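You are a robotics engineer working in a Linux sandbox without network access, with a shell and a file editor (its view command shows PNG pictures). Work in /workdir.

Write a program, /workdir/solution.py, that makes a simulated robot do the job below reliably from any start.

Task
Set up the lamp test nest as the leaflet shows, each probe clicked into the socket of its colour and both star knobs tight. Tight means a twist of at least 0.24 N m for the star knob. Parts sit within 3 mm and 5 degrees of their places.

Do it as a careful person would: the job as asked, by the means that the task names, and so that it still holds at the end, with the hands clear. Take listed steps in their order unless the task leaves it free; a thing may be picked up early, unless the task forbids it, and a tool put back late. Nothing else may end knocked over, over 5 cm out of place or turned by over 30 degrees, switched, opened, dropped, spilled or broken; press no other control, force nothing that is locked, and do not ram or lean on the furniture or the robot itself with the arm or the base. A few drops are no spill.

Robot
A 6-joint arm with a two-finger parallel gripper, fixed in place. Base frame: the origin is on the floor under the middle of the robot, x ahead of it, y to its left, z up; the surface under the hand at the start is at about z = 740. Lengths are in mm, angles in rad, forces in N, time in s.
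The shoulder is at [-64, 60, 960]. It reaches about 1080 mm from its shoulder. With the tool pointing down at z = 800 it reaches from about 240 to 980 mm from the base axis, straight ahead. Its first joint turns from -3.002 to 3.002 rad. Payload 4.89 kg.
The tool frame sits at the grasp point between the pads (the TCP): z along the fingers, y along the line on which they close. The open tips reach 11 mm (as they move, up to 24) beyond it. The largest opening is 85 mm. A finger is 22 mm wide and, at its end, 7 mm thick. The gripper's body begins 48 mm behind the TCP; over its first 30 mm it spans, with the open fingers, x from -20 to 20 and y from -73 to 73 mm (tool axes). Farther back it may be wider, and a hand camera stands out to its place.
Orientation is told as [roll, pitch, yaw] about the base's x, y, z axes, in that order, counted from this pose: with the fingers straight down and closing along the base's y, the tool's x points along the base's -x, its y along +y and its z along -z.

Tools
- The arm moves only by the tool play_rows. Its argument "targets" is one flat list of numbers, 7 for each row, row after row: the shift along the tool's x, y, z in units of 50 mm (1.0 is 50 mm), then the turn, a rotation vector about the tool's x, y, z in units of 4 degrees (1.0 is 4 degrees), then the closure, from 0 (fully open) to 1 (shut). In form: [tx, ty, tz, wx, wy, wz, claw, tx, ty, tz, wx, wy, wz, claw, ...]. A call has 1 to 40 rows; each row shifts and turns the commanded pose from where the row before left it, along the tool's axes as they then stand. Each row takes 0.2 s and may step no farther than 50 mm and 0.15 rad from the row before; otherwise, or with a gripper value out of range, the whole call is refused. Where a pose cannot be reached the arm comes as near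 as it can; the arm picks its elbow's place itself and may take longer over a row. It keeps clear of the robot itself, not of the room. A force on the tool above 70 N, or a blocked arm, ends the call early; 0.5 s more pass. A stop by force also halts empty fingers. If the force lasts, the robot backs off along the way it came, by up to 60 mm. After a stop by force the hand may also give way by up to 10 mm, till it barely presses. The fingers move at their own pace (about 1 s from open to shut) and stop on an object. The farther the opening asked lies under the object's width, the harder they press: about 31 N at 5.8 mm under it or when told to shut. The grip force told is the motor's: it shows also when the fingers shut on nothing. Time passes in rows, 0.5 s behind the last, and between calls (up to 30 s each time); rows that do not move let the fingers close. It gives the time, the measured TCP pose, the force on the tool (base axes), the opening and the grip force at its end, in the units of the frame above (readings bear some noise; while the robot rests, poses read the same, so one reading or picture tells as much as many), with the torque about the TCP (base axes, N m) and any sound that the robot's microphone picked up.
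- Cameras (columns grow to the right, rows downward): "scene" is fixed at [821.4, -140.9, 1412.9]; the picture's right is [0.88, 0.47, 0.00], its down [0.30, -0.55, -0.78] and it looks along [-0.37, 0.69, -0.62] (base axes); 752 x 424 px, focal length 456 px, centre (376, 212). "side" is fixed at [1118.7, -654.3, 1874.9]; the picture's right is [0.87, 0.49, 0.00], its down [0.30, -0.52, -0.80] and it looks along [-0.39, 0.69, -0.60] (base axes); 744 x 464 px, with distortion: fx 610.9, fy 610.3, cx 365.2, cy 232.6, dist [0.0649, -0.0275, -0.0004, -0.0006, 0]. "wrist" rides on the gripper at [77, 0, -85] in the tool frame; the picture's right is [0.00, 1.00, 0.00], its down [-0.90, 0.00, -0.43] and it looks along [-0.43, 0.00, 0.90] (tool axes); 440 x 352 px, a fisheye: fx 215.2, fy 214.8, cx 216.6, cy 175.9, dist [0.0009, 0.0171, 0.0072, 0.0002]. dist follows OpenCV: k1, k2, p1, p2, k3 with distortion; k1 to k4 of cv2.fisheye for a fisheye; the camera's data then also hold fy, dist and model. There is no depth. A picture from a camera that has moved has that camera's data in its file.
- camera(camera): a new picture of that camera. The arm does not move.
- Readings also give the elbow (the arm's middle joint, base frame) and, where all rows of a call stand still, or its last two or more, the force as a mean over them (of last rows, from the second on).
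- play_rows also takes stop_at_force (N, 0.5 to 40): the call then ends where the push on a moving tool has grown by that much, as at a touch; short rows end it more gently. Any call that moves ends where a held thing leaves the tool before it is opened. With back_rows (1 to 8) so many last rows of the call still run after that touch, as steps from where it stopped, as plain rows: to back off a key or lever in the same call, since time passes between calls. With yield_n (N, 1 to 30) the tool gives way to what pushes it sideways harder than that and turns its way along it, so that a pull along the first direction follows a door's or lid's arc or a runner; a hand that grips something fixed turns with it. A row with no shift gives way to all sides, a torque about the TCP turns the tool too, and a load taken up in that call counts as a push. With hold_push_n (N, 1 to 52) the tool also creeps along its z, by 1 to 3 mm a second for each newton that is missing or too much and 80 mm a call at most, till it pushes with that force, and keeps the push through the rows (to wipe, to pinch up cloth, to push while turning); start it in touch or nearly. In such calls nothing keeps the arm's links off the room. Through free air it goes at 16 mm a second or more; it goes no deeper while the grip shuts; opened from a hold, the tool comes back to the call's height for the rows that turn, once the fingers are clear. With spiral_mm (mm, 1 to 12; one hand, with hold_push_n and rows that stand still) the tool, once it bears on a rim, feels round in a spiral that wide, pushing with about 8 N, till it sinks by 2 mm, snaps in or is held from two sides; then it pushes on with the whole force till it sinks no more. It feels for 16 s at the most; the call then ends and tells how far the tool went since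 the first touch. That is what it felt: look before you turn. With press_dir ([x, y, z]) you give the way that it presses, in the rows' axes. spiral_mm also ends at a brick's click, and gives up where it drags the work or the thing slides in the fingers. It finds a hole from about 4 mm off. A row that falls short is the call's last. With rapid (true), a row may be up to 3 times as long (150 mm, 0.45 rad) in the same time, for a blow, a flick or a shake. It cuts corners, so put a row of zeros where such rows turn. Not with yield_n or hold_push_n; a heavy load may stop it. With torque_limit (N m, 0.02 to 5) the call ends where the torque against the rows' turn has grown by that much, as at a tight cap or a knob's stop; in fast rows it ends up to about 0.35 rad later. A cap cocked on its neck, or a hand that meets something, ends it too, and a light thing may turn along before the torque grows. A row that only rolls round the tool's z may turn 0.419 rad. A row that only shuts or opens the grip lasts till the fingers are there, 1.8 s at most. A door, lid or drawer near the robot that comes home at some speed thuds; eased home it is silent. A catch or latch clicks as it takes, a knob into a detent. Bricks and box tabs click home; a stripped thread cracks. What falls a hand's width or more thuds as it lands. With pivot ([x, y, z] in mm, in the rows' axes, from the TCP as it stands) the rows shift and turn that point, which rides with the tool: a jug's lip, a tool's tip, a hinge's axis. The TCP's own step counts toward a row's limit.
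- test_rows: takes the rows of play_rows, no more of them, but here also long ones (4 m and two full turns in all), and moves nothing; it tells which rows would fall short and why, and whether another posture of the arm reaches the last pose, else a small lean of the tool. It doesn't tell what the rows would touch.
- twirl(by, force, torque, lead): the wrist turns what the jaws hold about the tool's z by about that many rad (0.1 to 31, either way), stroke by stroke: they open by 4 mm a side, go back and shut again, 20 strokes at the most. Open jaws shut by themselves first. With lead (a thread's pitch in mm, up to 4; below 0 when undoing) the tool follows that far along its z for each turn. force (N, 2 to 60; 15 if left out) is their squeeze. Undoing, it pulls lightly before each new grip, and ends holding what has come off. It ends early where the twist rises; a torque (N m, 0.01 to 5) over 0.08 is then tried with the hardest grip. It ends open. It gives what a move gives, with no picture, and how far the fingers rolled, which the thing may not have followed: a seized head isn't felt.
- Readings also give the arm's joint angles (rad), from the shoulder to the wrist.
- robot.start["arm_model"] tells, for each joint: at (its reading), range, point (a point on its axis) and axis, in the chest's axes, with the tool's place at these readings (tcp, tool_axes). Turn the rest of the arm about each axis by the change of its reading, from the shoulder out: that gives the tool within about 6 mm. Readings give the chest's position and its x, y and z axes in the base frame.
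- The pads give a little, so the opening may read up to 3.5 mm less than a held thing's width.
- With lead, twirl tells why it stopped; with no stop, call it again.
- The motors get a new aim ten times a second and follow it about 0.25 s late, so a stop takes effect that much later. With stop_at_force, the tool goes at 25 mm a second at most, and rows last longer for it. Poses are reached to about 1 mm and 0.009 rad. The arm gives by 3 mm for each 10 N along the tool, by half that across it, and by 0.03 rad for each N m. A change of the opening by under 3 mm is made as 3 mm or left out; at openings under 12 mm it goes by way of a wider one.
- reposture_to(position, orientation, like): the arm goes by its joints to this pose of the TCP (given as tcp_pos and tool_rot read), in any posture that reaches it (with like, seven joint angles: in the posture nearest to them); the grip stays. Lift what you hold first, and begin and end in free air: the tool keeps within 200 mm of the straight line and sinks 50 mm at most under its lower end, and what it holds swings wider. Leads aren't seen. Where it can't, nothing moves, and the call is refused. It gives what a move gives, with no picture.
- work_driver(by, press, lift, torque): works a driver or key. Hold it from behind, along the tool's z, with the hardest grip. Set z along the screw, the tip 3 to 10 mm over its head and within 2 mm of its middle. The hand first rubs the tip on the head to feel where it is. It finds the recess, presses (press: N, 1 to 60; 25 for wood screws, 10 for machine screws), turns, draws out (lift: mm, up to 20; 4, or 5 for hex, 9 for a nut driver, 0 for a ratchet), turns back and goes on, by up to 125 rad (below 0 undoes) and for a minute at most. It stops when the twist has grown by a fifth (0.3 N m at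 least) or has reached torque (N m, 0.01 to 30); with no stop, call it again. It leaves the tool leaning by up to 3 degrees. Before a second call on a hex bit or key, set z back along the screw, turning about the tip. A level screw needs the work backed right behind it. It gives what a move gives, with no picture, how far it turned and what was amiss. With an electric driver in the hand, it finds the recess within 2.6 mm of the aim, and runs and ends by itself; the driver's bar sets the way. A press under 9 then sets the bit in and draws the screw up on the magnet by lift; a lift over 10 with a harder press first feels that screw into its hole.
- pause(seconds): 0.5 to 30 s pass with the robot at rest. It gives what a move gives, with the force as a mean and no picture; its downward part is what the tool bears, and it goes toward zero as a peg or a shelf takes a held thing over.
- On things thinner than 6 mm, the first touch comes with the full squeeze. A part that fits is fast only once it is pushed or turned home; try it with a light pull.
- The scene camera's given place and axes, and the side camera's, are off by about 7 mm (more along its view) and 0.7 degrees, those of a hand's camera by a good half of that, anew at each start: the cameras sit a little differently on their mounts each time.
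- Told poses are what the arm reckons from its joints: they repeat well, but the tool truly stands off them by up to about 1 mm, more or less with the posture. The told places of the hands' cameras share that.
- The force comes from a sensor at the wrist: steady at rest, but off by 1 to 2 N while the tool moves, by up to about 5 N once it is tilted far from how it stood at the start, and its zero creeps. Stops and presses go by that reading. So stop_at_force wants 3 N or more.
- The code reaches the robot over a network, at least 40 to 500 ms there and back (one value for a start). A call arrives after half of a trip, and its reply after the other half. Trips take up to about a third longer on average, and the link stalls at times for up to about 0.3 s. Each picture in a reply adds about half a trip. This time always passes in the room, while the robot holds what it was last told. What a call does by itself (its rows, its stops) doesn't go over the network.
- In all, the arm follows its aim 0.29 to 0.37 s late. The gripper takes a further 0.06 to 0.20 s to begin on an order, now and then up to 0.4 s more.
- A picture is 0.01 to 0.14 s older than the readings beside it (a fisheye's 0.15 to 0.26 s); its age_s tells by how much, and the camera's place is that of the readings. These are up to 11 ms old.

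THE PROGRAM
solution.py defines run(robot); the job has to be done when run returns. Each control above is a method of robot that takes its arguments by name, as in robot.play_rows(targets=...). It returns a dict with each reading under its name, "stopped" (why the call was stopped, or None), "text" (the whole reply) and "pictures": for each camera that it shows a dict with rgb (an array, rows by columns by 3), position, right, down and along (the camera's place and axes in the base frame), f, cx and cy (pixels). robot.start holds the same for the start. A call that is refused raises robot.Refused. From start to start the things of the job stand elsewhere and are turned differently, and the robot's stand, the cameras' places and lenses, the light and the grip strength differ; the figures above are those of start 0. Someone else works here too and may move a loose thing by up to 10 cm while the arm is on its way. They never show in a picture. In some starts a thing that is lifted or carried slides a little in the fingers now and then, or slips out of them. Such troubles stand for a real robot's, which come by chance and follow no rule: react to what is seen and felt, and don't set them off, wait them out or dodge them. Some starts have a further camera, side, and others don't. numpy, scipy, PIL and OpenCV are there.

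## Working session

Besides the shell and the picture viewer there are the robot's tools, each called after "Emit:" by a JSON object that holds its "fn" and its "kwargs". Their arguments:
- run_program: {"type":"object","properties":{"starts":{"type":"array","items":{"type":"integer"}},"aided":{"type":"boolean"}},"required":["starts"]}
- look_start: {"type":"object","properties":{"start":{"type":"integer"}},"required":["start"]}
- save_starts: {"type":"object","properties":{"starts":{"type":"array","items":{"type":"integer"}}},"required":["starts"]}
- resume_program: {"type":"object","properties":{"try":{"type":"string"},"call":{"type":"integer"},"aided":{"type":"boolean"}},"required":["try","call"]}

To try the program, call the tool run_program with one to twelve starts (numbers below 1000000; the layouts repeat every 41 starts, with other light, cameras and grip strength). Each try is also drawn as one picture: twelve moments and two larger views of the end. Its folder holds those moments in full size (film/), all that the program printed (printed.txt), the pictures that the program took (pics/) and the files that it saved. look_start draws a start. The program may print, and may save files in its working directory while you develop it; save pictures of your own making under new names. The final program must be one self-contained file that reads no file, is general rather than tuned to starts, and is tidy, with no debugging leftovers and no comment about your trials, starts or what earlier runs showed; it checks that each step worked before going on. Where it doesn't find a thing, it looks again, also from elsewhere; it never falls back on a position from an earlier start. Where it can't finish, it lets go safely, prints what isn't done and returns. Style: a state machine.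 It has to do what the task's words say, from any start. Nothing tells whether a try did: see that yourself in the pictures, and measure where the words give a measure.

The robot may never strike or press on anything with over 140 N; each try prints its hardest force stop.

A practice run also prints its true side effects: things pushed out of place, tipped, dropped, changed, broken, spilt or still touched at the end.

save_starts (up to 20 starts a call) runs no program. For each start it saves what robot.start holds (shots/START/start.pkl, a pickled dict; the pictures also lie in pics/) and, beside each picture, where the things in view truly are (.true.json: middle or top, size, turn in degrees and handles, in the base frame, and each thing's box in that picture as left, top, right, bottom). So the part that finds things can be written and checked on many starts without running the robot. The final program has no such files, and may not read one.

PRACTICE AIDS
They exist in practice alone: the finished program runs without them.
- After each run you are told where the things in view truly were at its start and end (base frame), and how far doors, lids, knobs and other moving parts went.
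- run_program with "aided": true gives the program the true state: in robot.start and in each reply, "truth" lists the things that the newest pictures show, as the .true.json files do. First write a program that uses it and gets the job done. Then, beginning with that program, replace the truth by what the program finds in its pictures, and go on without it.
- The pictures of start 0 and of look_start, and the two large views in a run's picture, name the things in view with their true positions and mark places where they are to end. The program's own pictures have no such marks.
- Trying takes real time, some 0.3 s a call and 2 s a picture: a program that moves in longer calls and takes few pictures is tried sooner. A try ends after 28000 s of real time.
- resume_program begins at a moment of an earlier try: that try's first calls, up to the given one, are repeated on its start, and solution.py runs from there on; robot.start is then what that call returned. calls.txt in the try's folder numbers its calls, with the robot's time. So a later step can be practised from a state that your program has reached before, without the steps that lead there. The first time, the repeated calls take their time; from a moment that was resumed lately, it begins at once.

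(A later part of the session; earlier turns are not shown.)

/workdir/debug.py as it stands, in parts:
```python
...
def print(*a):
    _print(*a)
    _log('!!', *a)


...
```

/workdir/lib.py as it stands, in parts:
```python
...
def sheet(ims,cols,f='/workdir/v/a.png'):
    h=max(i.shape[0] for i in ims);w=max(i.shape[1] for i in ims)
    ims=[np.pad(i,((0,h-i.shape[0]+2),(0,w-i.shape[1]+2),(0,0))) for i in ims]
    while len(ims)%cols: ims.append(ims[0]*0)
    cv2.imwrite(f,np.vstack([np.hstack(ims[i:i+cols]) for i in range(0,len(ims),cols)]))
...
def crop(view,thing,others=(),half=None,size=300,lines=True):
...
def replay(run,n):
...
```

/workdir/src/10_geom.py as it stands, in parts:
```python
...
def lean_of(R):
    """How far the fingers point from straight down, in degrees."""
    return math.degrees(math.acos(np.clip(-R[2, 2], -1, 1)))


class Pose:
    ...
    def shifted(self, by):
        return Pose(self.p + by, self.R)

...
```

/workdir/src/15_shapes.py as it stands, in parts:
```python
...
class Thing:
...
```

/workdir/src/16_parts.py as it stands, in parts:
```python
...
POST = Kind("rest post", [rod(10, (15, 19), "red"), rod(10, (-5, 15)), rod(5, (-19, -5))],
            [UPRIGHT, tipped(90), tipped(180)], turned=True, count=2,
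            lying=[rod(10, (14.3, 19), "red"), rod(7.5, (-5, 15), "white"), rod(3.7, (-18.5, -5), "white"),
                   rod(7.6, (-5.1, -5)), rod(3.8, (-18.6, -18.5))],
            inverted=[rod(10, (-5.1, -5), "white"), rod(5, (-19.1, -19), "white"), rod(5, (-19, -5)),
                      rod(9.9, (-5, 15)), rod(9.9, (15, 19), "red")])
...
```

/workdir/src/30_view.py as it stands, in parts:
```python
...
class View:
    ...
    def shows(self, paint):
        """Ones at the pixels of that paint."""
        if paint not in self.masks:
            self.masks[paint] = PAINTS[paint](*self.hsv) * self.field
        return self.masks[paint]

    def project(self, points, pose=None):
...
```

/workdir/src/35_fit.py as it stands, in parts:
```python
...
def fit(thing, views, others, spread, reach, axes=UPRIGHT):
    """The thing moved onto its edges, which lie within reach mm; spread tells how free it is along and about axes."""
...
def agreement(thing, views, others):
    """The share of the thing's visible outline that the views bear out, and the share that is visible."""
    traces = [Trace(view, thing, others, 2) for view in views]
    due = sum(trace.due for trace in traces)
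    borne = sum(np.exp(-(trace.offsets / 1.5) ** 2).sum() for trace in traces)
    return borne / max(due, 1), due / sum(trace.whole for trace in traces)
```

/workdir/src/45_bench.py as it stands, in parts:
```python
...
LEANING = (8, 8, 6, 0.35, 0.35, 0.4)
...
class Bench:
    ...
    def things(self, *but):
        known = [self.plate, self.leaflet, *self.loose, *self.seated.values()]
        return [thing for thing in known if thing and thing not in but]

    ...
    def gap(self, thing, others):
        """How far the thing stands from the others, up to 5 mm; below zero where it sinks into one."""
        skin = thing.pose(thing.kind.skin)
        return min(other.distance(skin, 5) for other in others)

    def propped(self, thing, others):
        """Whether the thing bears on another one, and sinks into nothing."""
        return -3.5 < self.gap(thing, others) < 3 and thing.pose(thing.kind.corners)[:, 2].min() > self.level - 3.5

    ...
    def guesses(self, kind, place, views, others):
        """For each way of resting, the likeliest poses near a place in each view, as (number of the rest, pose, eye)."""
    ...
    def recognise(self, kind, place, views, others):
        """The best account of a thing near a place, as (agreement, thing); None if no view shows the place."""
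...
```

Emit:
{"fn": "run_program", "kwargs": {"starts": [1070,1071,1073,1074,1076,1085,1089,1093], "aided": true}}

```text
start 1070: the program ran to its end; ended at 1364 s after 494 calls; force stops 0; side effects: none; picture: runs/023_start1070/film.png
truly, at the start (base frame, mm): rest post middle [230.0, 723.0, 759.0], turned -148.0 degrees; nest jaw middle [421.0, 225.0, 765.0], turned 64.0 degrees; rest post middle [194.0, 634.0, 759.0], turned 63.0 degrees; nest jaw middle [552.0, 169.0, 765.0], turned -72.0 degrees; blue test probe middle [596.0, 518.0, 747.0], turned -95.0 degrees; yellow test probe middle [245.0, 781.0, 747.0], turned 28.0 degrees; green test probe middle [276.0, 471.0, 747.0], turned -94.0 degrees; star knob middle [834.0, 274.0, 751.0], turned -62.0 degrees; star knob middle [624.0, 458.0, 751.0], turned 125.0 degrees
truly, at the end (base frame, mm): rest post middle [515.0, 370.0, 776.0], turned 59.0 degrees; nest jaw middle [580.0, 339.0, 781.0], turned 134.0 degrees; rest post middle [441.0, 444.0, 776.0], turned -72.0 degrees; nest jaw middle [411.0, 509.0, 781.0], turned -45.0 degrees; blue test probe middle [491.0, 468.0, 778.0], turned -133.0 degrees; yellow test probe middle [515.0, 444.0, 778.0], turned -161.0 degrees; green test probe middle [539.0, 420.0, 778.0], turned -151.0 degrees; star knob middle [594.0, 325.0, 779.0], turned -162.0 degrees; star knob middle [396.0, 523.0, 779.0], turned 173.0 degrees; probe rack middle [336.0, 612.0, 752.0], turned -45.0 degrees; leaflet middle [674.0, 696.0, 873.0], turned -43.0 degrees; post rack middle [272.0, 675.0, 752.0], turned -45.0 degrees
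The nest jaw is not where it was.
Setback in pick: the rest post is no longer where it was
The rest post is not where it was.
The nest is set up.

start 1071: the program ran to its end; ended at 1401 s after 496 calls; force stops 0; side effects: none; picture: runs/023_start1071/film.png
truly, at the start (base frame, mm): rest post middle [608.0, 648.0, 759.0], turned -146.0 degrees; nest jaw middle [832.0, 215.0, 765.0], turned 105.0 degrees; rest post middle [314.0, 775.0, 759.0], turned -144.0 degrees; nest jaw middle [766.0, 307.0, 765.0], turned 160.0 degrees; blue test probe middle [373.0, 501.0, 747.0], turned 144.0 degrees; yellow test probe middle [465.0, 597.0, 747.0], turned -12.0 degrees; green test probe middle [483.0, 744.0, 747.0], turned 169.0 degrees; star knob middle [963.0, 253.0, 751.0], turned 27.0 degrees; star knob middle [583.0, 344.0, 751.0], turned -114.0 degrees; probe rack middle [406.0, 576.0, 752.0], turned -28.0 degrees; post rack middle [378.0, 711.0, 752.0], turned -45.0 degrees
truly, at the end (base frame, mm): rest post middle [547.0, 479.0, 776.0], turned 40.0 degrees; nest jaw middle [686.0, 375.0, 781.0], turned 135.0 degrees; rest post middle [621.0, 406.0, 776.0], turned -114.0 degrees; nest jaw middle [516.0, 545.0, 781.0], turned -45.0 degrees; blue test probe middle [597.0, 503.0, 778.0], turned -137.0 degrees; yellow test probe middle [621.0, 479.0, 778.0], turned -117.0 degrees; green test probe middle [645.0, 455.0, 778.0], turned -142.0 degrees; star knob middle [700.0, 361.0, 779.0], turned 28.0 degrees; star knob middle [502.0, 559.0, 779.0], turned -75.0 degrees; probe rack middle [406.0, 576.0, 752.0], turned -28.0 degrees; leaflet middle [723.0, 753.0, 873.0], turned -50.0 degrees; post rack middle [378.0, 711.0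, 752.0], turned -45.0 degrees
Setback in lay_aside: the arm was stopped on its way: stopped in row 22: the held thing left the tool; the commanded pose is now the measured one
The nest is set up.

start 1073: the program ran to its end; ended at 1664 s after 563 calls; force stops 0; side effects: none; picture: runs/023_start1073/film.png
truly, at the start (base frame, mm): rest post middle [606.0, 738.0, 759.0], turned 128.0 degrees; nest jaw middle [870.0, 278.0, 765.0], turned 36.0 degrees; rest post middle [281.0, 615.0, 750.0], turned -19.0 degrees; nest jaw middle [1006.0, 257.0, 765.0], turned 131.0 degrees; blue test probe middle [558.0, 771.0, 747.0], turned 55.0 degrees; yellow test probe middle [542.0, 811.0, 747.0], turned -63.0 degrees; green test probe middle [484.0, 508.0, 747.0], turned 59.0 degrees; star knob middle [816.0, 479.0, 751.0], turned -79.0 degrees; star knob middle [624.0, 362.0, 751.0], turned 74.0 degrees; post rack middle [327.0, 674.0, 752.0], turned -36.0 degrees; probe rack middle [477.0, 682.0, 752.0], turned -45.0 degrees
truly, at the end (base frame, mm): rest post middle [656.0, 441.0, 776.0], turned 175.0 degrees; nest jaw middle [551.0, 580.0, 781.0], turned -45.0 degrees; rest post middle [583.0, 515.0, 776.0], turned -160.0 degrees; nest jaw middle [721.0, 410.0, 781.0], turned 137.0 degrees; blue test probe middle [632.0, 539.0, 778.0], turned -134.0 degrees; yellow test probe middle [656.0, 515.0, 778.0], turned -160.0 degrees; green test probe middle [680.0, 491.0, 778.0], turned -143.0 degrees; star knob middle [537.0, 594.0, 779.0], turned 171.0 degrees; star knob middle [735.0, 396.0, 779.0], turned -122.0 degrees; probe rack middle [477.0, 682.0, 752.0], turned -45.0 degrees; leaflet middle [903.0, 613.0, 873.0], turned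 -40.0 degrees; post rack middle [327.0, 674.0, 752.0], turned -36.0 degrees
The blue probe has not found its seat.
The blue probe has not found its seat.
Setback in bring: the blue probe won't go in
The blue probe has not found its seat.
Setback in bring: the arm was stopped on its way: stopped in row 12: the held thing left the tool; the commanded pose is now the measured one
Setback in bring: the arm was stopped on its way: stopped in row 5: the held thing left the tool; the commanded pose is now the measured one
Setback in lay_aside: the arm was stopped on its way: stopped in row 4: the held thing left the tool; the commanded pose is now the measured one
The nest is set up.

start 1074: the program ran to its end; ended at 1065 s after 486 calls; force stops 0; side effects: none; picture: runs/023_start1074/film.png
truly, at the start (base frame, mm): rest post middle [385.0, 367.0, 759.0], turned -39.0 degrees; nest jaw middle [643.0, 126.0, 765.0], turned 60.0 degrees; rest post middle [315.0, 439.0, 759.0], turned -137.0 degrees; nest jaw middle [782.0, -44.0, 765.0], turned -49.0 degrees; blue test probe middle [422.0, 532.0, 750.0], turned 143.0 degrees; yellow test probe middle [562.0, 485.0, 747.0], turned -104.0 degrees; green test probe middle [419.0, 605.0, 747.0], turned 59.0 degrees; star knob middle [494.0, 190.0, 751.0], turned -101.0 degrees; star knob middle [796.0, 305.0, 751.0], turned -3.0 degrees; post rack middle [343.0, 605.0, 752.0], turned -45.0 degrees; probe rack middle [471.0, 561.0, 752.0], turned -26.0 degrees
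truly, at the end (base frame, mm): rest post middle [567.0, 298.0, 772.0], turned -89.0 degrees; nest jaw middle [600.0, 155.0, 780.0], turned -20.0 degrees; rest post middle [512.0, 373.0, 776.0], turned -107.0 degrees; nest jaw middle [757.0, -30.0, 765.0], turned -41.0 degrees; blue test probe middle [561.0, 398.0, 778.0], turned -159.0 degrees; yellow test probe middle [585.0, 373.0, 778.0], turned -154.0 degrees; green test probe middle [609.0, 349.0, 778.0], turned -120.0 degrees; star knob middle [497.0, 131.0, 754.0], turned -112.0 degrees; star knob middle [608.0, -57.0, 751.0], turned 164.0 degrees; grey stock bin middle [1174.0, 212.0, 775.0], turned -49.0 degrees
The green probe has not found its seat.
The green probe has not found its seat.
Setback in bring: the green probe won't go in
Setback in lay_aside: the arm was stopped on its way: stopped in row 17: the held thing left the tool; the commanded pose is now the measured one
Setback in bring: the rest post has left the fingers
The rest post is not where it was.
No rest post was found.
Not done: the rest post at -52 mm along the plate
Not done: the rest post at +52 mm along the plate
Not done: the nest jaw at -120 mm along the plate
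Not done: the nest jaw at +120 mm along the plate
Not done: the star knob at -140 mm along the plate
Not done: the star knob at +140 mm along the plate

start 1076: the program ran to its end; ended at 1508 s after 524 calls; force stops 0; side effects: none; picture: runs/023_start1076/film.png
truly, at the start (base frame, mm): rest post middle [418.0, 537.0, 759.0], turned 149.0 degrees; nest jaw middle [724.0, 346.0, 765.0], turned 171.0 degrees; rest post middle [542.0, 762.0, 759.0], turned 89.0 degrees; nest jaw middle [886.0, 412.0, 765.0], turned 100.0 degrees; blue test probe middle [497.0, 693.0, 758.0], turned 155.0 degrees; yellow test probe middle [337.0, 672.0, 747.0], turned 73.0 degrees; green test probe middle [453.0, 792.0, 747.0], turned -113.0 degrees; star knob middle [828.0, 517.0, 751.0], turned 75.0 degrees; star knob middle [686.0, 208.0, 751.0], turned -150.0 degrees; post rack middle [378.0, 781.0, 752.0], turned -45.0 degrees; probe rack middle [456.0, 687.0, 752.0], turned -58.0 degrees
truly, at the end (base frame, mm): rest post middle [621.0, 476.0, 776.0], turned -49.0 degrees; nest jaw middle [686.0, 445.0, 781.0], turned 134.0 degrees; rest post middle [547.0, 550.0, 776.0], turned -46.0 degrees; nest jaw middle [516.0, 615.0, 781.0], turned -44.0 degrees; blue test probe middle [597.0, 574.0, 778.0], turned -161.0 degrees; yellow test probe middle [621.0, 550.0, 778.0], turned -156.0 degrees; green test probe middle [645.0, 526.0, 778.0], turned -107.0 degrees; star knob middle [700.0, 431.0, 779.0], turned -170.0 degrees; star knob middle [502.0, 629.0, 779.0], turned 21.0 degrees; probe rack middle [456.0, 687.0, 752.0], turned -58.0 degrees; leaflet middle [819.0, 750.0, 873.0], turned -49.0 degrees; post rack middle [378.0, 781.0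, 752.0], turned -45.0 degrees
The nest is set up.

start 1085: the program ran to its end; ended at 1623 s after 558 calls; force stops 0; side effects: none; picture: runs/023_start1085/film.png
truly, at the start (base frame, mm): rest post middle [483.0, 715.0, 759.0], turned 8.0 degrees; nest jaw middle [668.0, 302.0, 765.0], turned -122.0 degrees; rest post middle [274.0, 621.0, 759.0], turned -18.0 degrees; nest jaw middle [771.0, 357.0, 765.0], turned -98.0 degrees; blue test probe middle [401.0, 471.0, 747.0], turned 127.0 degrees; yellow test probe middle [448.0, 744.0, 747.0], turned 90.0 degrees; green test probe middle [300.0, 542.0, 757.0], turned 88.0 degrees; star knob middle [575.0, 130.0, 751.0], turned -133.0 degrees; star knob middle [404.0, 324.0, 751.0], turned 40.0 degrees; probe rack middle [309.0, 576.0, 752.0], turned -40.0 degrees
truly, at the end (base frame, mm): rest post middle [477.0, 479.0, 776.0], turned 162.0 degrees; nest jaw middle [445.0, 545.0, 781.0], turned -45.0 degrees; rest post middle [550.0, 406.0, 776.0], turned 14.0 degrees; nest jaw middle [615.0, 375.0, 781.0], turned 135.0 degrees; blue test probe middle [526.0, 503.0, 778.0], turned -161.0 degrees; yellow test probe middle [550.0, 479.0, 778.0], turned -161.0 degrees; green test probe middle [574.0, 455.0, 778.0], turned -144.0 degrees; star knob middle [629.0, 361.0, 779.0], turned 52.0 degrees; star knob middle [431.0, 559.0, 779.0], turned 164.0 degrees; probe rack middle [309.0, 576.0, 752.0], turned -40.0 degrees; leaflet middle [714.0, 705.0, 873.0], turned -46.0 degrees; post rack middle [308.0, 711.0, 752.0], turned -45.0 degrees
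Setback in pick: the fingers met something on their way down
Setback in pick: the fingers met something on their way down
Setback in pick: the fingers met something on their way down
Setback in pick: the fingers met something on their way down
Setback in pick: the fingers met something on their way down
Setback in pick: the fingers met something on their way down
Setback in pick: the fingers met something on their way down
The nest is set up.

start 1089: the program ran to its end; ended at 1378 s after 485 calls; force stops 0; side effects: none; picture: runs/023_start1089/film.png
truly, at the start (base frame, mm): rest post middle [320.0, 800.0, 759.0], turned -73.0 degrees; nest jaw middle [750.0, 487.0, 765.0], turned -105.0 degrees; rest post middle [236.0, 631.0, 759.0], turned -127.0 degrees; nest jaw middle [754.0, 234.0, 765.0], turned 116.0 degrees; blue test probe middle [550.0, 706.0, 747.0], turned 46.0 degrees; yellow test probe middle [522.0, 410.0, 747.0], turned 12.0 degrees; green test probe middle [295.0, 832.0, 747.0], turned -138.0 degrees; star knob middle [507.0, 329.0, 751.0], turned 101.0 degrees; star knob middle [934.0, 172.0, 751.0], turned 7.0 degrees; post rack middle [269.0, 689.0, 752.0], turned -46.0 degrees
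truly, at the end (base frame, mm): rest post middle [586.0, 441.0, 776.0], turned 132.0 degrees; nest jaw middle [480.0, 580.0, 781.0], turned -45.0 degrees; rest post middle [512.0, 515.0, 776.0], turned -97.0 degrees; nest jaw middle [651.0, 410.0, 781.0], turned 134.0 degrees; blue test probe middle [561.0, 539.0, 778.0], turned -161.0 degrees; yellow test probe middle [585.0, 515.0, 778.0], turned -149.0 degrees; green test probe middle [610.0, 491.0, 778.0], turned -146.0 degrees; star knob middle [665.0, 396.0, 779.0], turned 82.0 degrees; star knob middle [467.0, 594.0, 779.0], turned -128.0 degrees; probe rack middle [407.0, 682.0, 752.0], turned -45.0 degrees; leaflet middle [806.0, 693.0, 873.0], turned -49.0 degrees; post rack middle [269.0, 689.0, 752.0], turned -46.0 degrees
The nest is set up.

start 1093: the program ran to its end; ended at 2185 s after 705 calls; force stops 0; side effects: none; picture: runs/023_start1093/film.png
truly, at the start (base frame, mm): rest post middle [595.0, 740.0, 750.0], turned 133.0 degrees; nest jaw middle [603.0, 444.0, 765.0], turned 121.0 degrees; rest post middle [506.0, 565.0, 759.0], turned -89.0 degrees; nest jaw middle [749.0, 283.0, 765.0], turned 123.0 degrees; blue test probe middle [305.0, 796.0, 747.0], turned 174.0 degrees; yellow test probe middle [540.0, 826.0, 747.0], turned 58.0 degrees; green test probe middle [455.0, 743.0, 750.0], turned 153.0 degrees; star knob middle [766.0, 574.0, 751.0], turned 150.0 degrees; star knob middle [800.0, 402.0, 751.0], turned -106.0 degrees
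truly, at the end (base frame, mm): rest post middle [656.0, 512.0, 776.0], turned -27.0 degrees; nest jaw middle [551.0, 650.0, 781.0], turned -45.0 degrees; rest post middle [583.0, 585.0, 776.0], turned 61.0 degrees; nest jaw middle [721.0, 481.0, 781.0], turned 135.0 degrees; blue test probe middle [632.0, 609.0, 778.0], turned -148.0 degrees; yellow test probe middle [656.0, 585.0, 778.0], turned -137.0 degrees; green test probe middle [680.0, 561.0, 778.0], turned -145.0 degrees; star knob middle [537.0, 665.0, 779.0], turned -69.0 degrees; star knob middle [735.0, 467.0, 779.0], turned 66.0 degrees; probe rack middle [457.0, 710.0, 752.0], turned -60.0 degrees; post rack middle [414.0, 817.0, 752.0], turned -45.0 degrees; leaflet middle [818.0, 814.0, 873.0], turned -48.0 degrees
Setback in lay_aside: the arm was stopped on its way: stopped in row 6: the held thing left the tool; the commanded pose is now the measured one
Setback in lay_aside: the arm was stopped on its way: stopped in row 8: the held thing left the tool; the commanded pose is now the measured one
Setback in lay_aside: the arm was stopped on its way: stopped in row 7: the held thing left the tool; the commanded pose is now the measured one
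Setback in bring: the arm was stopped on its way: stopped in row 5: the held thing left the tool; the commanded pose is now the measured one
Setback in bring: the arm was stopped on its way: stopped in row 16: the held thing left the tool; the commanded pose is now the measured one
Setback in lay_aside: the arm was stopped on its way: stopped in row 16: the held thing left the tool; the commanded pose is now the measured one
Setback in lay_aside: the arm was stopped on its way: stopped in row 29: the held thing left the tool; the commanded pose is now the measured one
Setback in lay_aside: the arm was stopped on its way: stopped in row 13: the held thing left the tool; the commanded pose is now the measured one
Setback in bring: the arm was stopped on its way: stopped in row 5: the held thing left the tool; the commanded pose is now the measured one
The nest is set up.
```

```bash
cd /workdir; grep -n "green probe has not" runs/023_start1074/log.txt | head -1; awk '/PICK green probe/{c++} c>=1' runs/023_start1074/log.txt | grep -v "rated.*rack\|rated.*knob" | cut -c1-210 | head -120
```

```text
291:!! The green probe has not found its seat.
PICK green probe t=565 cpu=95 wall=519 at [419.  605.2 747. ] tilt 90 | grasp c2.6 lean 45 o28 w14 | put c1.3 lean 45 o23 bring
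   fit pick green probe #70 d=[-0.3 -0.8 -0. ] rot=[-0.  -0.  -0.3] agree 0.77 vis 0.94
   truth pick green probe true-expected [ 0.2  0.1 -0. ] true-fit [-0.7 -0.   0. ] tilt 90 fit 90.0 exp 90.0 yaw 59.0 fit 55.9
BRING green probe t=583 cpu=95 wall=527 
   fit hand green probe #71 d=[-0.1  0.4  0.5] rot=[-1.3  1.5  0.1] agree 0.74 vis 0.93
   truth hand green probe true-expected [ 0.3 -0.1  0.8] true-fit [ 0.2 -0.5  0.3] tilt 1 fit 2.0 exp 0.4 yaw -135.0 fit 44.8
     r 594.5 [594.5, 334.0, 806.4] F [0.3, 0.0, 0.7] M [0.11, -0.03, -0.04] o 14.1 38.1 stopped in row 8: the force on the tool changed by as much as was aske {}
   fit hand green probe #72 d=[ 0.1  0.1 -0.1] rot=[ 0.4 -0.5  0.1] agree 0.73 vis 0.84
   truth hand green probe true-expected [0.5 0.  0.2] true-fit [ 0.4 -0.   0.3] tilt 2 fit 0.7 exp 0.3 yaw -135.0 fit 44.9
   short 10.8
   fit hand green probe #73 d=[-0.   0.2  3. ] rot=[-1.7  0.9  0. ] agree 0.69 vis 0.60
   truth hand green probe true-expected [ 0.1 -0.3  3.1] true-fit [ 0.  -0.4  0.1] tilt 1 fit 0.6 exp 1.5 yaw -127.0 fit 43.2
   short 10.1
!! The green probe has not found its seat.
   fit hand green probe #74 d=[ 0.1 -0.  -0.3] rot=[-2.7  2.4  0.1] agree 0.76 vis 0.76
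   truth hand green probe true-expected [ 0.3 -0.5  0.2] true-fit [ 0.3 -0.4  0.5] tilt 1 fit 4.1 exp 0.5 yaw -127.0 fit 43.1
     r 618.3 [593.9, 333.4, 801.1] F [0.2, -0.2, 0.4] M [0.16, 0.0, 0.03] o 13.4 37.8 stopped in row 9: the force on the tool changed by as much as was aske {}
   fit hand green probe #75 d=[ 0.1  0.  -0.1] rot=[-1.6  1.3  0. ] agree 0.65 vis 0.66
   truth hand green probe true-expected [-0.9 -1.   0.1] true-fit [-0.9 -0.9  0.1] tilt 3 fit 2.1 exp 0.1 yaw -126.0 fit 44.9
   short 10.0
   fit hand green probe #76 d=[ 0.1 -0.   3.1] rot=[-0.8  0.8  0. ] agree 0.53 vis 0.65
   truth hand green probe true-expected [-1.5 -0.1  2.7] true-fit [-1.5 -0.  -0.5] tilt 10 fit 3.2 exp 2.3 yaw -125.0 fit 43.0
   short 9.6
!! The green probe has not found its seat.
!! Setback in bring: the green probe won't go in
RECOVER green probe t=638 cpu=96 wall=568 
LAY_ASIDE green probe t=641 cpu=96 wall=570 
     r 650.0 [391.5, 282.0, 768.9] F [0.8, -0.9, 2.1] M [0.13, -0.13, -0.01] o 13.4 37.8 stopped in row 10: the force on the tool changed by as much as was ask {}
INSPECT green probe t=655 cpu=96 wall=578 
      rated #78 green probe [(0.75, -0.0), (0.5, 0.0)]
PLAN green probe t=662 cpu=97 wall=582 
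PICK green probe t=662 cpu=98 wall=586 at [380.9 282.2 746.7] tilt 90 | grasp c2.3 lean 55 o28 w14 | put c1.4 lean 35 o23 bring
   fit pick green probe #79 d=[ 0.7  0.1 -0. ] rot=[ 0.  -0.   0.6] agree 0.77 vis 0.90
   truth pick green probe true-expected [ 0.1 -0.2  0.3] true-fit [-0.6 -0.3  0.4] tilt 90 fit 90.0 exp 90.0 yaw -90.0 fit 179.4
BRING green probe t=676 cpu=99 wall=592 
   fit hand green probe #80 d=[-0.3  0.3  0.2] rot=[-0.   0.6  0. ] agree 0.65 vis 0.71
   truth hand green probe true-expected [ 0.6 -0.1 -0.4] true-fit [ 0.6 -0.6 -0.6] tilt 0 fit 0.9 exp 0.3 yaw -123.0 fit 45.0
     r 685.7 [597.4, 336.3, 807.9] F [-0.3, 0.7, 0.4] M [0.03, 0.01, -0.05] o 13.4 37.9 stopped in row 7: the force on the tool changed by as much as was aske {}
   fit hand green probe #81 d=[ 0.1 -0.  -0.3] rot=[-1.6  1.5  0.1] agree 0.57 vis 0.66
   truth hand green probe true-expected [-0.   0.5 -0. ] true-fit [-0.1  0.6  0.2] tilt 1 fit 2.3 exp 0.1 yaw -123.0 fit 45.1
   short 12.9
     r 694.6 [597.4, 337.2, 800.3] F [0.4, -0.5, 0.4] M [0.12, -0.05, -0.05] o 13.4 37.4 stopped in row 5: it sank and bears again, or is held from two sides;  {'the tool went since the first touch': [0.3, 0.9,
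   fit hand green probe #82 d=[-0.2  0.3  0.1] rot=[-2.6  2.3  0. ] agree 0.62 vis 0.60
   truth hand green probe true-expected [ 0.2 -0.4  0.3] true-fit [ 0.1 -0.7  0.2] tilt 2 fit 4.1 exp 0.7 yaw -120.0 fit 46.5
   short 6.0
DRIVE_HOME green probe t=695 cpu=99 wall=606 
     r 696.7 [597.3, 336.9, 799.8] F [-0.8, -0.2, 10.6] M [0.28, -0.12, -0.01] o 13.4 38.1  {}
   short 5.5
   pressed 5.5
PUSH_IN green probe t=703 cpu=99 wall=611 
     r 710.3 [608.9, 349.0, 822.0] F [-0.1, -0.4, 1.3] M [0.06, -0.05, 0.01] o 7.0 0.0 stopped in row 10: the force on the tool changed by as much as was ask {}
   touch 4.6
     r 712.1 [609.3, 348.9, 821.6] F [-0.6, -0.6, 13.7] M [0.05, 0.03, 0.01] o 7.0 0.1  {}
     r 713.8 [609.2, 348.8, 821.4] F [-0.2, -0.3, 17.5] M [0.08, -0.04, 0.01] o 7.0 0.1  {}
     r 715.6 [609.4, 348.9, 821.0] F [-0.3, -0.6, 21.8] M [0.12, -0.02, 0.01] o 7.0 0.0  {}
     r 717.3 [609.5, 348.9, 820.6] F [-1.1, -1.0, 26.2] M [0.08, 0.03, 0.01] o 7.0 0.4  {}
     r 719.1 [608.6, 348.1, 816.3] F [-1.0, -1.0, 26.2] M [0.09, -0.03, -0.02] o 7.0 0.4  {'heard': 'snap'}
     r 720.5 [607.8, 347.6, 816.7] F [1.6, 0.0, 4.9] M [0.11, -0.03, -0.01] o 7.0 0.0  {}
   touch -0.7
NOTE_SEATED green probe t=725 cpu=99 wall=622 
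CHOOSE green probe t=725 cpu=99 wall=622 
CHECK green probe t=725 cpu=99 wall=622 
   fit check yellow probe #85 d=[-0.2  0.1 -1.8] rot=[0.1 0.1 0.5] agree 0.90 vis 0.49
   fit check blue probe #85 d=[-0.3  0.5 -1.3] rot=[-0.5 -0.4 -0.4] agree 0.72 vis 0.63
   fit check green probe #85 d=[-0.2 -0.1 -0.7] rot=[-0.1  0.   0.1] agree 0.89 vis 0.63
CHOOSE green probe t=731 cpu=100 wall=626 
INSPECT rest post t=731 cpu=100 wall=626 
      rated #87 rest post [(0.94, 1.0)]
      rated #87 rest post [(0.58, -1.0)]
PLAN rest post t=736 cpu=101 wall=631 
PICK rest post t=736 cpu=101 wall=631 at [314.6 439.4 758.8] tilt 0 | grasp c0.5 lean 0 o34 w20 | put c0.2 lean 0 o34 bring
   fit pick rest post #88 d=[-0.2 -0.3  0. ] rot=[-0.  -0.  -0.1] agree 0.96 vis 1.00
   truth pick rest post true-expected [ 0.4 -0.4  0.2] true-fit [ 0.6 -0.1  0.1] tilt 0 fit 0.0 exp 0.0 yaw -137.0 fit -0.1
BRING rest post t=748 cpu=101 wall=636 
   fit hand rest post #89 d=[-0.1  0.3  0.2] rot=[ 0.2 -0.8 -0.1] agree 0.85 vis 1.00
   truth hand rest post true-expected [1.2 0.3 0.6] true-fit [1.1 0.1 0.5] tilt 0 fit 1.0 exp 0.3 yaw -108.0 fit 29.6
     r 757.0 [512.2, 373.1, 798.6] F [-0.4, 0.0, 0.7] M [0.0, -0.06, 0.0] o 19.8 38.0 stopped in row 12: the force on the tool changed by as much as was ask {}
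   fit hand rest post #90 d=[ 0.   0.1 -0. ] rot=[ 0.  -0.2 -0.1] agree 0.86 vis 0.98
   truth hand rest post true-expected [ 0.7  0.5 -0.4] true-fit [ 0.6  0.4 -0.4] tilt 1 fit 0.2 exp 0.1 yaw -107.0 fit 30.0
   short 0.5
DRIVE_HOME rest post t=757 cpu=102 wall=643 
     r 759.1 [512.2, 373.0, 798.5] F [-2.9, -1.4, 10.2] M [0.0, -0.08, 0.01] o 19.8 37.4  {}
   short 0.4
   short 0.5
   pressed 0.5
NOTE_SEATED rest post t=765 cpu=102 wall=647 
CHOOSE rest post t=765 cpu=102 wall=647 
INSPECT rest post t=765 cpu=102 wall=647 
      rated #92 rest post [(0.7, -1.0)]
PLAN rest post t=770 cpu=102 wall=650 
PICK rest post t=770 cpu=103 wall=651 at [211.7 508.4 759.3] tilt 180 | grasp c2.0 lean 35 o34 w20 | put c2.3 lean 55 o34 lay_aside
   fit pick rest post #93 d=[ 1.   0.6 -0. ] rot=[ 0.  -0.1  0.3] agree 0.80 vis 0.69
   truth pick rest post true-expected [ 0.1 -0.5 -0.3] true-fit [-1.1 -0.5 -0.2] tilt 180 fit 180.0 exp 180.0 yaw -64.0 fit -149.7
LAY_ASIDE rest post t=782 cpu=103 wall=655 
     r 785.8 [217.5, 493.3, 868.8] F [-0.5, -0.3, -1.1] M [0.12, -0.2, -0.06] o 0.0 30.7 stopped in row 17: the held thing left the tool; the commanded pose is {'heard': 'thud'}
!! Setback in lay_aside: the arm was stopped on its way: stopped in row 17: the held thing left the tool; the commanded pose is now the measured one
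RECOVER rest post t=786 cpu=103 wall=658 
      rated #95 rest post [(0.71, 0.0), (0.2, -1.0)]
   found rest post [np.float64(0.71)]
CHOOSE rest post t=795 cpu=104 wall=665 
INSPECT rest post t=795 cpu=104 wall=665 
      rated #97 rest post [(0.6, 0.0), (0.24, -1.0)]
PLAN rest post t=802 cpu=104 wall=668 
PICK rest post t=802 cpu=106 wall=669 at [300.9 522.  749.9] tilt 90 | grasp c2.3 lean 45 o34 w20 | put c1.3 lean 45 o34 bring
   fit pick rest post #98 d=[ 1.2 -0.2 -0. ] rot=[-0.  -0.  -2.6] agree 0.75 vis 0.78
   truth pick rest post true-expected [1.1 1.1 0.1] true-fit [ 0.8 -0.1  0.1] tilt 90 fit 89.8 exp 89.8 yaw -177.0 fit -88.3
BRING rest post t=822 cpu=106 wall=677 
   fit hand rest post #99 d=[ 0.   0.1 -0.4] rot=[ 0.4 -1.8  0. ] agree 0.68 vis 1.00
   truth hand rest post true-expected [ 0.1 -0.   0.2] true-fit [ 0.1 -0.1  0.6] tilt 0 fit 1.9 exp 0.4 yaw -33.0 fit 15.0
     r 832.5 [569.1, 296.1, 812.3] F [-0.1, -0.5, -0.2] M [0.12, -0.06, -0.02] o 0.0 22.4 stopped in row 6: the held thing left the tool; the commanded pose is  {}
!! Setback in bring: the rest post has left the fingers
RECOVER rest post t=832 cpu=106 wall=684 
      rated #101 nest jaw [(0.83, 0.0), (0.23, -0.01), (0.2, 1.0), (0.16, 1.0)]
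      rated #101 rest post [(0.43, 0.0), (0.34, -0.0)]
   found rest post [np.float64(0.43)]
CHOOSE rest post t=842 cpu=109 wall=692 
INSPECT rest post t=842 cpu=109 wall=692 
      rated #103 rest post [(-0.05, 0.0), (-0.13, -1.0), (-0.23, 0.0), (-0.23, -0.0)]
      rated #103 rest post [(0.14, -0.0), (0.05, -0.0)]
!! The rest post is not where it was.
```

```bash
cd /workdir; sed -n '/rated #103/,$p' runs/023_start1074/log.txt | grep "post" | cut -c1-140 | head -40; cat > r3.py <<'E'
from lib import *
ims=[]
for n in (100,101,102,103):
    v,b,h=replay('023_start1074',n); p=np.array([567,298,772.]); print([t for t in v.truth if t['name']=='rest post'])
    t=Thing(POST,Pose(p)); ims.append(crop(v,t,half=45,size=360,lines=False))
    c=v.project(p)[0].astype(int); m=np.dstack([v.shows('white'),v.shows('mat'),v.shows('red')])[c[1]-45:c[1]+45,c[0]-45:c[0]+45]
    ims.append(cv2.resize(np.uint8(m*255),(360,360),interpolation=0))
sheet(ims,4)
E
python3 r3.py
```

```text
      rated #103 rest post [(-0.05, 0.0), (-0.13, -1.0), (-0.23, 0.0), (-0.23, -0.0)]
      rated #103 rest post [(0.14, -0.0), (0.05, -0.0)]
!! The rest post is not where it was.
CHOOSE rest post t=852 cpu=112 wall=700 
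SEARCH rest post t=852 cpu=112 wall=700 
      rated #109 post rack [(0.81, 1.0), (0.81, 1.0)]
      rated #109 rest post [(0.39, -0.31), (-0.13, -1.0), (-0.43, -0.06), (-0.44, -0.0)]
CHOOSE rest post t=875 cpu=117 wall=716 
SEARCH rest post t=875 cpu=117 wall=716 
      rated #124 post rack [(0.89, 1.0), (0.89, 1.0)]
      rated #124 rest post [(0.3, -0.15), (-0.12, -1.0), (-0.27, -0.0), (-0.35, 0.12)]
      rated #124 rest post [(-0.37, 0.0), (-0.53, -0.0), (-1.66, 1.0)]
      rated #124 rest post [(-0.49, 0.0), (-0.62, -0.0), (-1.59, 1.0)]
      rated #124 rest post [(-0.4, 0.0), (-0.52, -0.0), (-1.62, 1.0)]
      rated #124 rest post [(-0.38, 0.0), (-0.55, -0.0), (-1.55, 1.0)]
      rated #124 rest post [(-1.06, -1.0)]
      rated #124 rest post [(-0.32, 0.0), (-0.69, -0.0), (-1.5, 1.0)]
      rated #124 rest post [(-0.58, 0.0), (-0.62, 0.0), (-1.14, 0.0), (-1.45, 0.0)]
CHOOSE rest post t=931 cpu=126 wall=752 
SEARCH rest post t=931 cpu=126 wall=752 
      rated #139 post rack [(0.91, 1.0), (0.91, 1.0)]
      rated #139 rest post [(0.4, -0.35), (-0.47, 0.0), (-0.56, -0.0)]
      rated #139 rest post [(-0.55, -0.0), (-0.62, 0.0), (-1.78, 1.0)]
      rated #139 rest post [(-1.06, -0.0), (-1.43, 0.0), (-1.89, -0.0), (-1.98, 1.0)]
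      rated #139 rest post [(-1.09, -0.0), (-1.09, -1.0)]
      rated #139 rest post [(-0.65, 0.0), (-0.72, 0.0), (-0.94, -0.0), (-1.53, 0.0)]
CHOOSE rest post t=992 cpu=133 wall=789 
SEARCH rest post t=992 cpu=133 wall=789 
      rated #154 post rack [(0.88, 1.0), (0.88, 1.0)]
      rated #154 rest post [(0.41, -0.34), (0.24, -0.2), (-0.25, -0.0), (-0.37, 0.0)]
      rated #154 rest post [(-0.93, -0.0), (-0.95, 0.0), (-1.14, 0.0), (-1.21, 0.0)]
      rated #154 rest post [(-0.44, -0.0), (-0.69, 0.0), (-0.8, 0.0), (-1.37, 0.0)]
      rated #154 rest post [(-0.43, 0.0), (-0.73, -0.0), (-0.73, 0.0), (-1.37, 0.0)]
      rated #154 rest post [(-0.63, 0.0), (-0.89, 0.0), (-1.24, 0.0), (-1.25, -0.0)]
CHOOSE rest post t=1054 cpu=141 wall=831 
SEARCH rest post t=1054 cpu=141 wall=831 
!! No rest post was found.
FINISH rest post t=1054 cpu=141 wall=831 
!! Not done: the rest post at -52 mm along the plate
!! Not done: the rest post at +52 mm along the plate
[{'name': 'rest post', 'centre': [567.0, 298.0, 772.0], 'size': [20.0, 20.0, 38.0], 'yaw': -89.0, 'tilt': 113, 'foot_top_z': [752.0, 792.0]}, {'name': 'rest post', 'centre': [512.0, 373.0, 776.0], 'size': [20.0, 20.0, 38.0], 'yaw': -107.0, 'tilt': 0, 'foot_top_z': [757.0, 796.0]}]
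[{'name': 'rest post', 'centre': [567.0, 298.0, 772.0], 'size': [20.0, 20.0, 38.0], 'yaw': -89.0, 'tilt': 113, 'foot_top_z': [752.0, 792.0]}, {'name': 'rest post', 'centre': [512.0, 373.0, 776.0], 'size': [20.0, 20.0, 38.0], 'yaw': -107.0, 'tilt': 0, 'foot_top_z': [757.0, 796.0]}]
[{'name': 'rest post', 'centre': [567.0, 298.0, 772.0], 'size': [20.0, 20.0, 38.0], 'yaw': -89.0, 'tilt': 113, 'foot_top_z': [752.0, 792.0]}, {'name': 'rest post', 'centre': [512.0, 373.0, 776.0], 'size': [20.0, 20.0, 38.0], 'yaw': -107.0, 'tilt': 0, 'foot_top_z': [757.0, 796.0]}]
[{'name': 'rest post', 'centre': [567.0, 298.0, 772.0], 'size': [20.0, 20.0, 38.0], 'yaw': -89.0, 'tilt': 113, 'foot_top_z': [752.0, 792.0]}, {'name': 'rest post', 'centre': [512.0, 373.0, 776.0], 'size': [20.0, 20.0, 38.0], 'yaw': -107.0, 'tilt': 0, 'foot_top_z': [757.0, 796.0]}]
```

View /workdir/v/a.png

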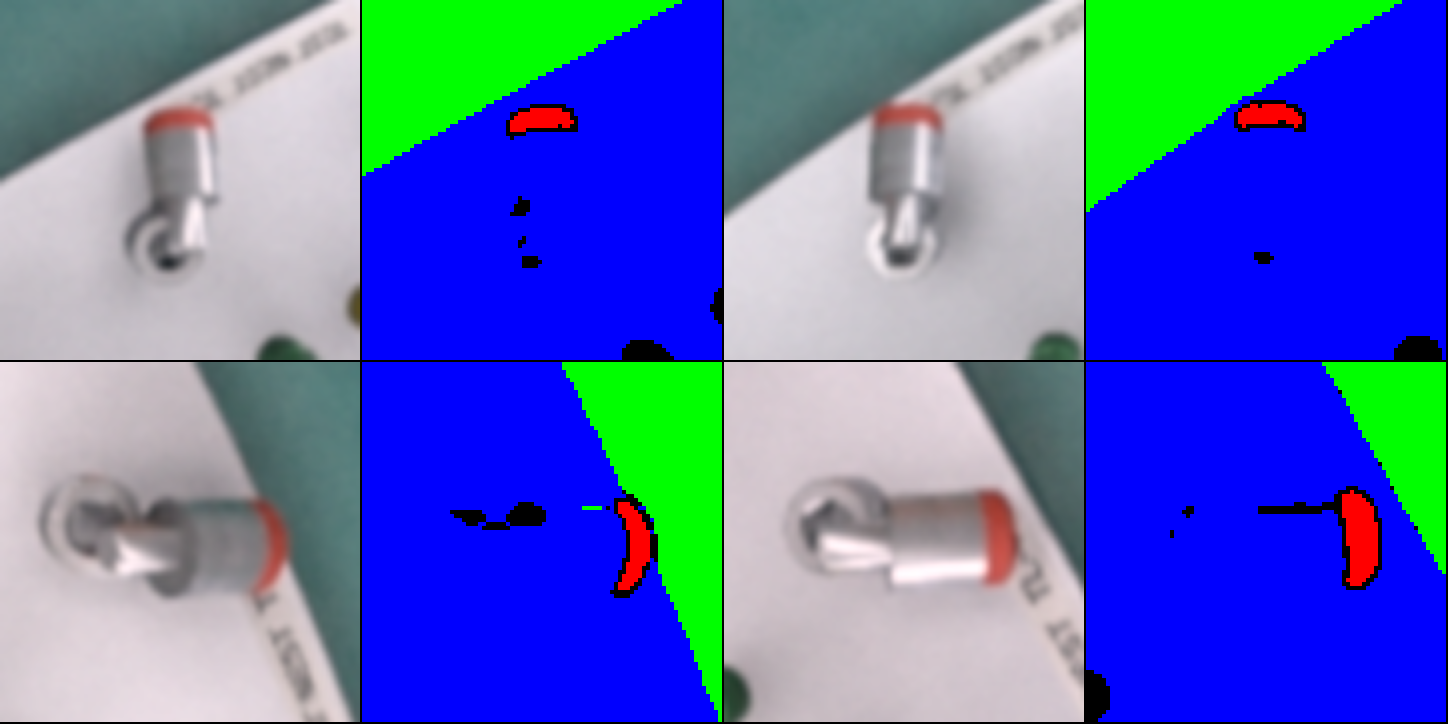

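```bash
cd /workdir; cat > r3.py <<'E'
from lib import *
import lib
ims=[]
def DEBUG(w,*a):
    if w=='rated': print('    ',[(float(x),y) for x,y in sorted(a[1],reverse=True)[:6]])
lib.DEBUG=DEBUG
p=np.array([567,298,772.])
for ns in ((100,101),(102,103),(100,101,102,103)):
    vs=[replay('023_start1074',n)[0] for n in ns]; b=replay('023_start1074',101)[1]; others=b.things()
    r=b.recognise(POST,p,vs,others); print(ns,r[0],r[1].pose.p-p,180-lean_of(r[1].pose.R))
    best=None
    for number,pose,eye in b.guesses(POST,p,vs[:2],others):
        toward=eye-pose.p
        for lift in (0,10,16,22,28):
            g=Thing(POST,pose.shifted(toward/toward[2]*lift)); f=fit(g,vs,others,LEANING,6)
            if lift in (16,22): print('   ',number,lift,(g.pose.p-p).round(),b.propped(g,others),'->',(f.pose.p-p).round(),round(180-lean_of(f.pose.R)),round(b.gap(f,others),1),np.round(agreement(f,vs,others),2))
    for v in vs[:4]: ims.append(crop(v,r[1],others,half=45,size=300))
sheet(ims,4)
E
python3 r3.py
```

```text
     [(0.2, 0.0), (-0.17, 0.0), (-0.18, -1.0), (-0.21, 0.0), (-0.29, 0.0), (-0.29, 0.0)]
(100, 101) 0.19919971866538788 [ -2.01   2.24 -22.11] 89.99110246297046
    1 16 [15.  3. -6.] True -> [15.  3. -6.] 90 -3.0 [0.   0.42]
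    1 22 [14.  1. -0.] False -> [14.  1. -0.] 90 -6.1 [0.01 0.46]
    1 16 [-2. -1. -6.] False -> [-1. -0. -5.] 92 -6.9 [0.59 0.51]
    1 22 [-2. -2. -0.] True -> [-1. -0. -4.] 92 -6.7 [0.57 0.53]
    2 16 [17. -0.  3.] False -> [19. -0.  3.] 175 -4.3 [0.18 0.15]
    2 22 [17. -2.  9.] False -> [17. -2.  9.] 179 -6.1 [0.08 0.17]
    1 16 [13.  3. -6.] False -> [11.  6. -6.] 90 -5.7 [0.01 0.39]
    1 22 [12.  4. -0.] False -> [10.  6. -2.] 92 -6.4 [0.05 0.47]
    1 16 [19.  4. -6.] False -> [14.  2. -6.] 93 -7.3 [0.04 0.46]
    1 22 [18.  5. -0.] False -> [12.  8. -3.] 94 -6.7 [0.07 0.54]
    2 16 [16.  3.  3.] False -> [10.  5.  3.] 175 -6.3 [0.11 0.24]
    2 22 [15.  4.  9.] False -> [10.  4.  9.] 176 -6.8 [0.12 0.26]
     [(-0.1, -1.0), (-0.13, -1.0), (-0.23, 0.0), (-0.24, 0.0), (-0.27, 0.0), (-0.29, 0.0)]
(102, 103) -0.10164601074699947 [ 16.59   5.3  -13.12] 179.9960709381317
    1 16 [17.  5. -6.] True -> [17.  5. -6.] 90 -2.7 [0.   0.37]
    1 22 [18.  4. -0.] False -> [18.  4. -0.] 90 -6.5 [0.01 0.42]
    1 16 [19. -3. -6.] False -> [19. -3. -6.] 90 -3.6 [0.   0.38]
    1 22 [20. -3. -0.] False -> [24. -0. -0.] 92 -7.2 [0.01 0.46]
    2 16 [20.  1.  3.] False -> [24.  4.  4.] 175 -5.5 [0.03 0.17]
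    2 22 [21.  1.  9.] False -> [25.  2.  8.] 178 -5.8 [0.06 0.14]
    1 16 [17. -5. -6.] False -> [16. -5. -6.] 90 -4.8 [0.01 0.31]
    1 22 [15. -6. -0.] False -> [11. -7. -1.] 90 -6.5 [0.01 0.36]
    1 16 [18. -3. -6.] False -> [13. -0. -7.] 94 -6.9 [0.01 0.39]
    1 22 [16. -4. -0.] False -> [10. -5. -2.] 96 -7.4 [0.04 0.46]
    2 16 [16. -1.  3.] False -> [ 6. -3.  4.] 173 -6.0 [0.1  0.23]
    2 22 [14. -2.  9.] False -> [ 11. -10.  12.] 157 -2.7 [0.11 0.27]
     [(-0.12, -1.0), (-0.14, -1.0), (-0.23, 0.0), (-0.26, 0.0), (-0.28, 0.0), (-0.3, 0.0)]
(100, 101, 102, 103) -0.12365260390198315 [ 11.35   1.42 -13.11] 179.9951634579721
    1 16 [15.  3. -6.] True -> [15.  3. -6.] 90 -3.0 [0.   0.39]
    1 22 [14.  1. -0.] False -> [14.  5.  1.] 89 -6.7 [0.01 0.47]
    1 16 [-2. -1. -6.] False -> [-1. -0. -3.] 97 -4.8 [0.55 0.5 ]
    1 22 [-2. -2. -0.] True -> [-1. -0. -3.] 94 -5.5 [0.53 0.51]
    2 16 [17. -0.  3.] False -> [12. -2.  2.] 176 -6.1 [0.03 0.25]
    2 22 [17. -2.  9.] False -> [16. -1.  8.] 170 -6.8 [0.05 0.28]
    1 16 [13.  3. -6.] False -> [11.  6. -6.] 90 -5.9 [0.01 0.37]
    1 22 [12.  4. -0.] False -> [10.  7.  0.] 90 -5.6 [0.03 0.47]
    1 16 [19.  4. -6.] False -> [16.  9. -7.] 89 -7.1 [0.01 0.36]
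    1 22 [18.  5. -0.] False -> [16.  9. -0.] 88 -7.1 [0.04 0.44]
    2 16 [16.  3.  3.] False -> [12. -1.  2.] 169 -4.9 [0.01 0.2 ]
    2 22 [15.  4.  9.] False -> [6. 6. 5.] 154 -2.7 [0.04 0.39]
```

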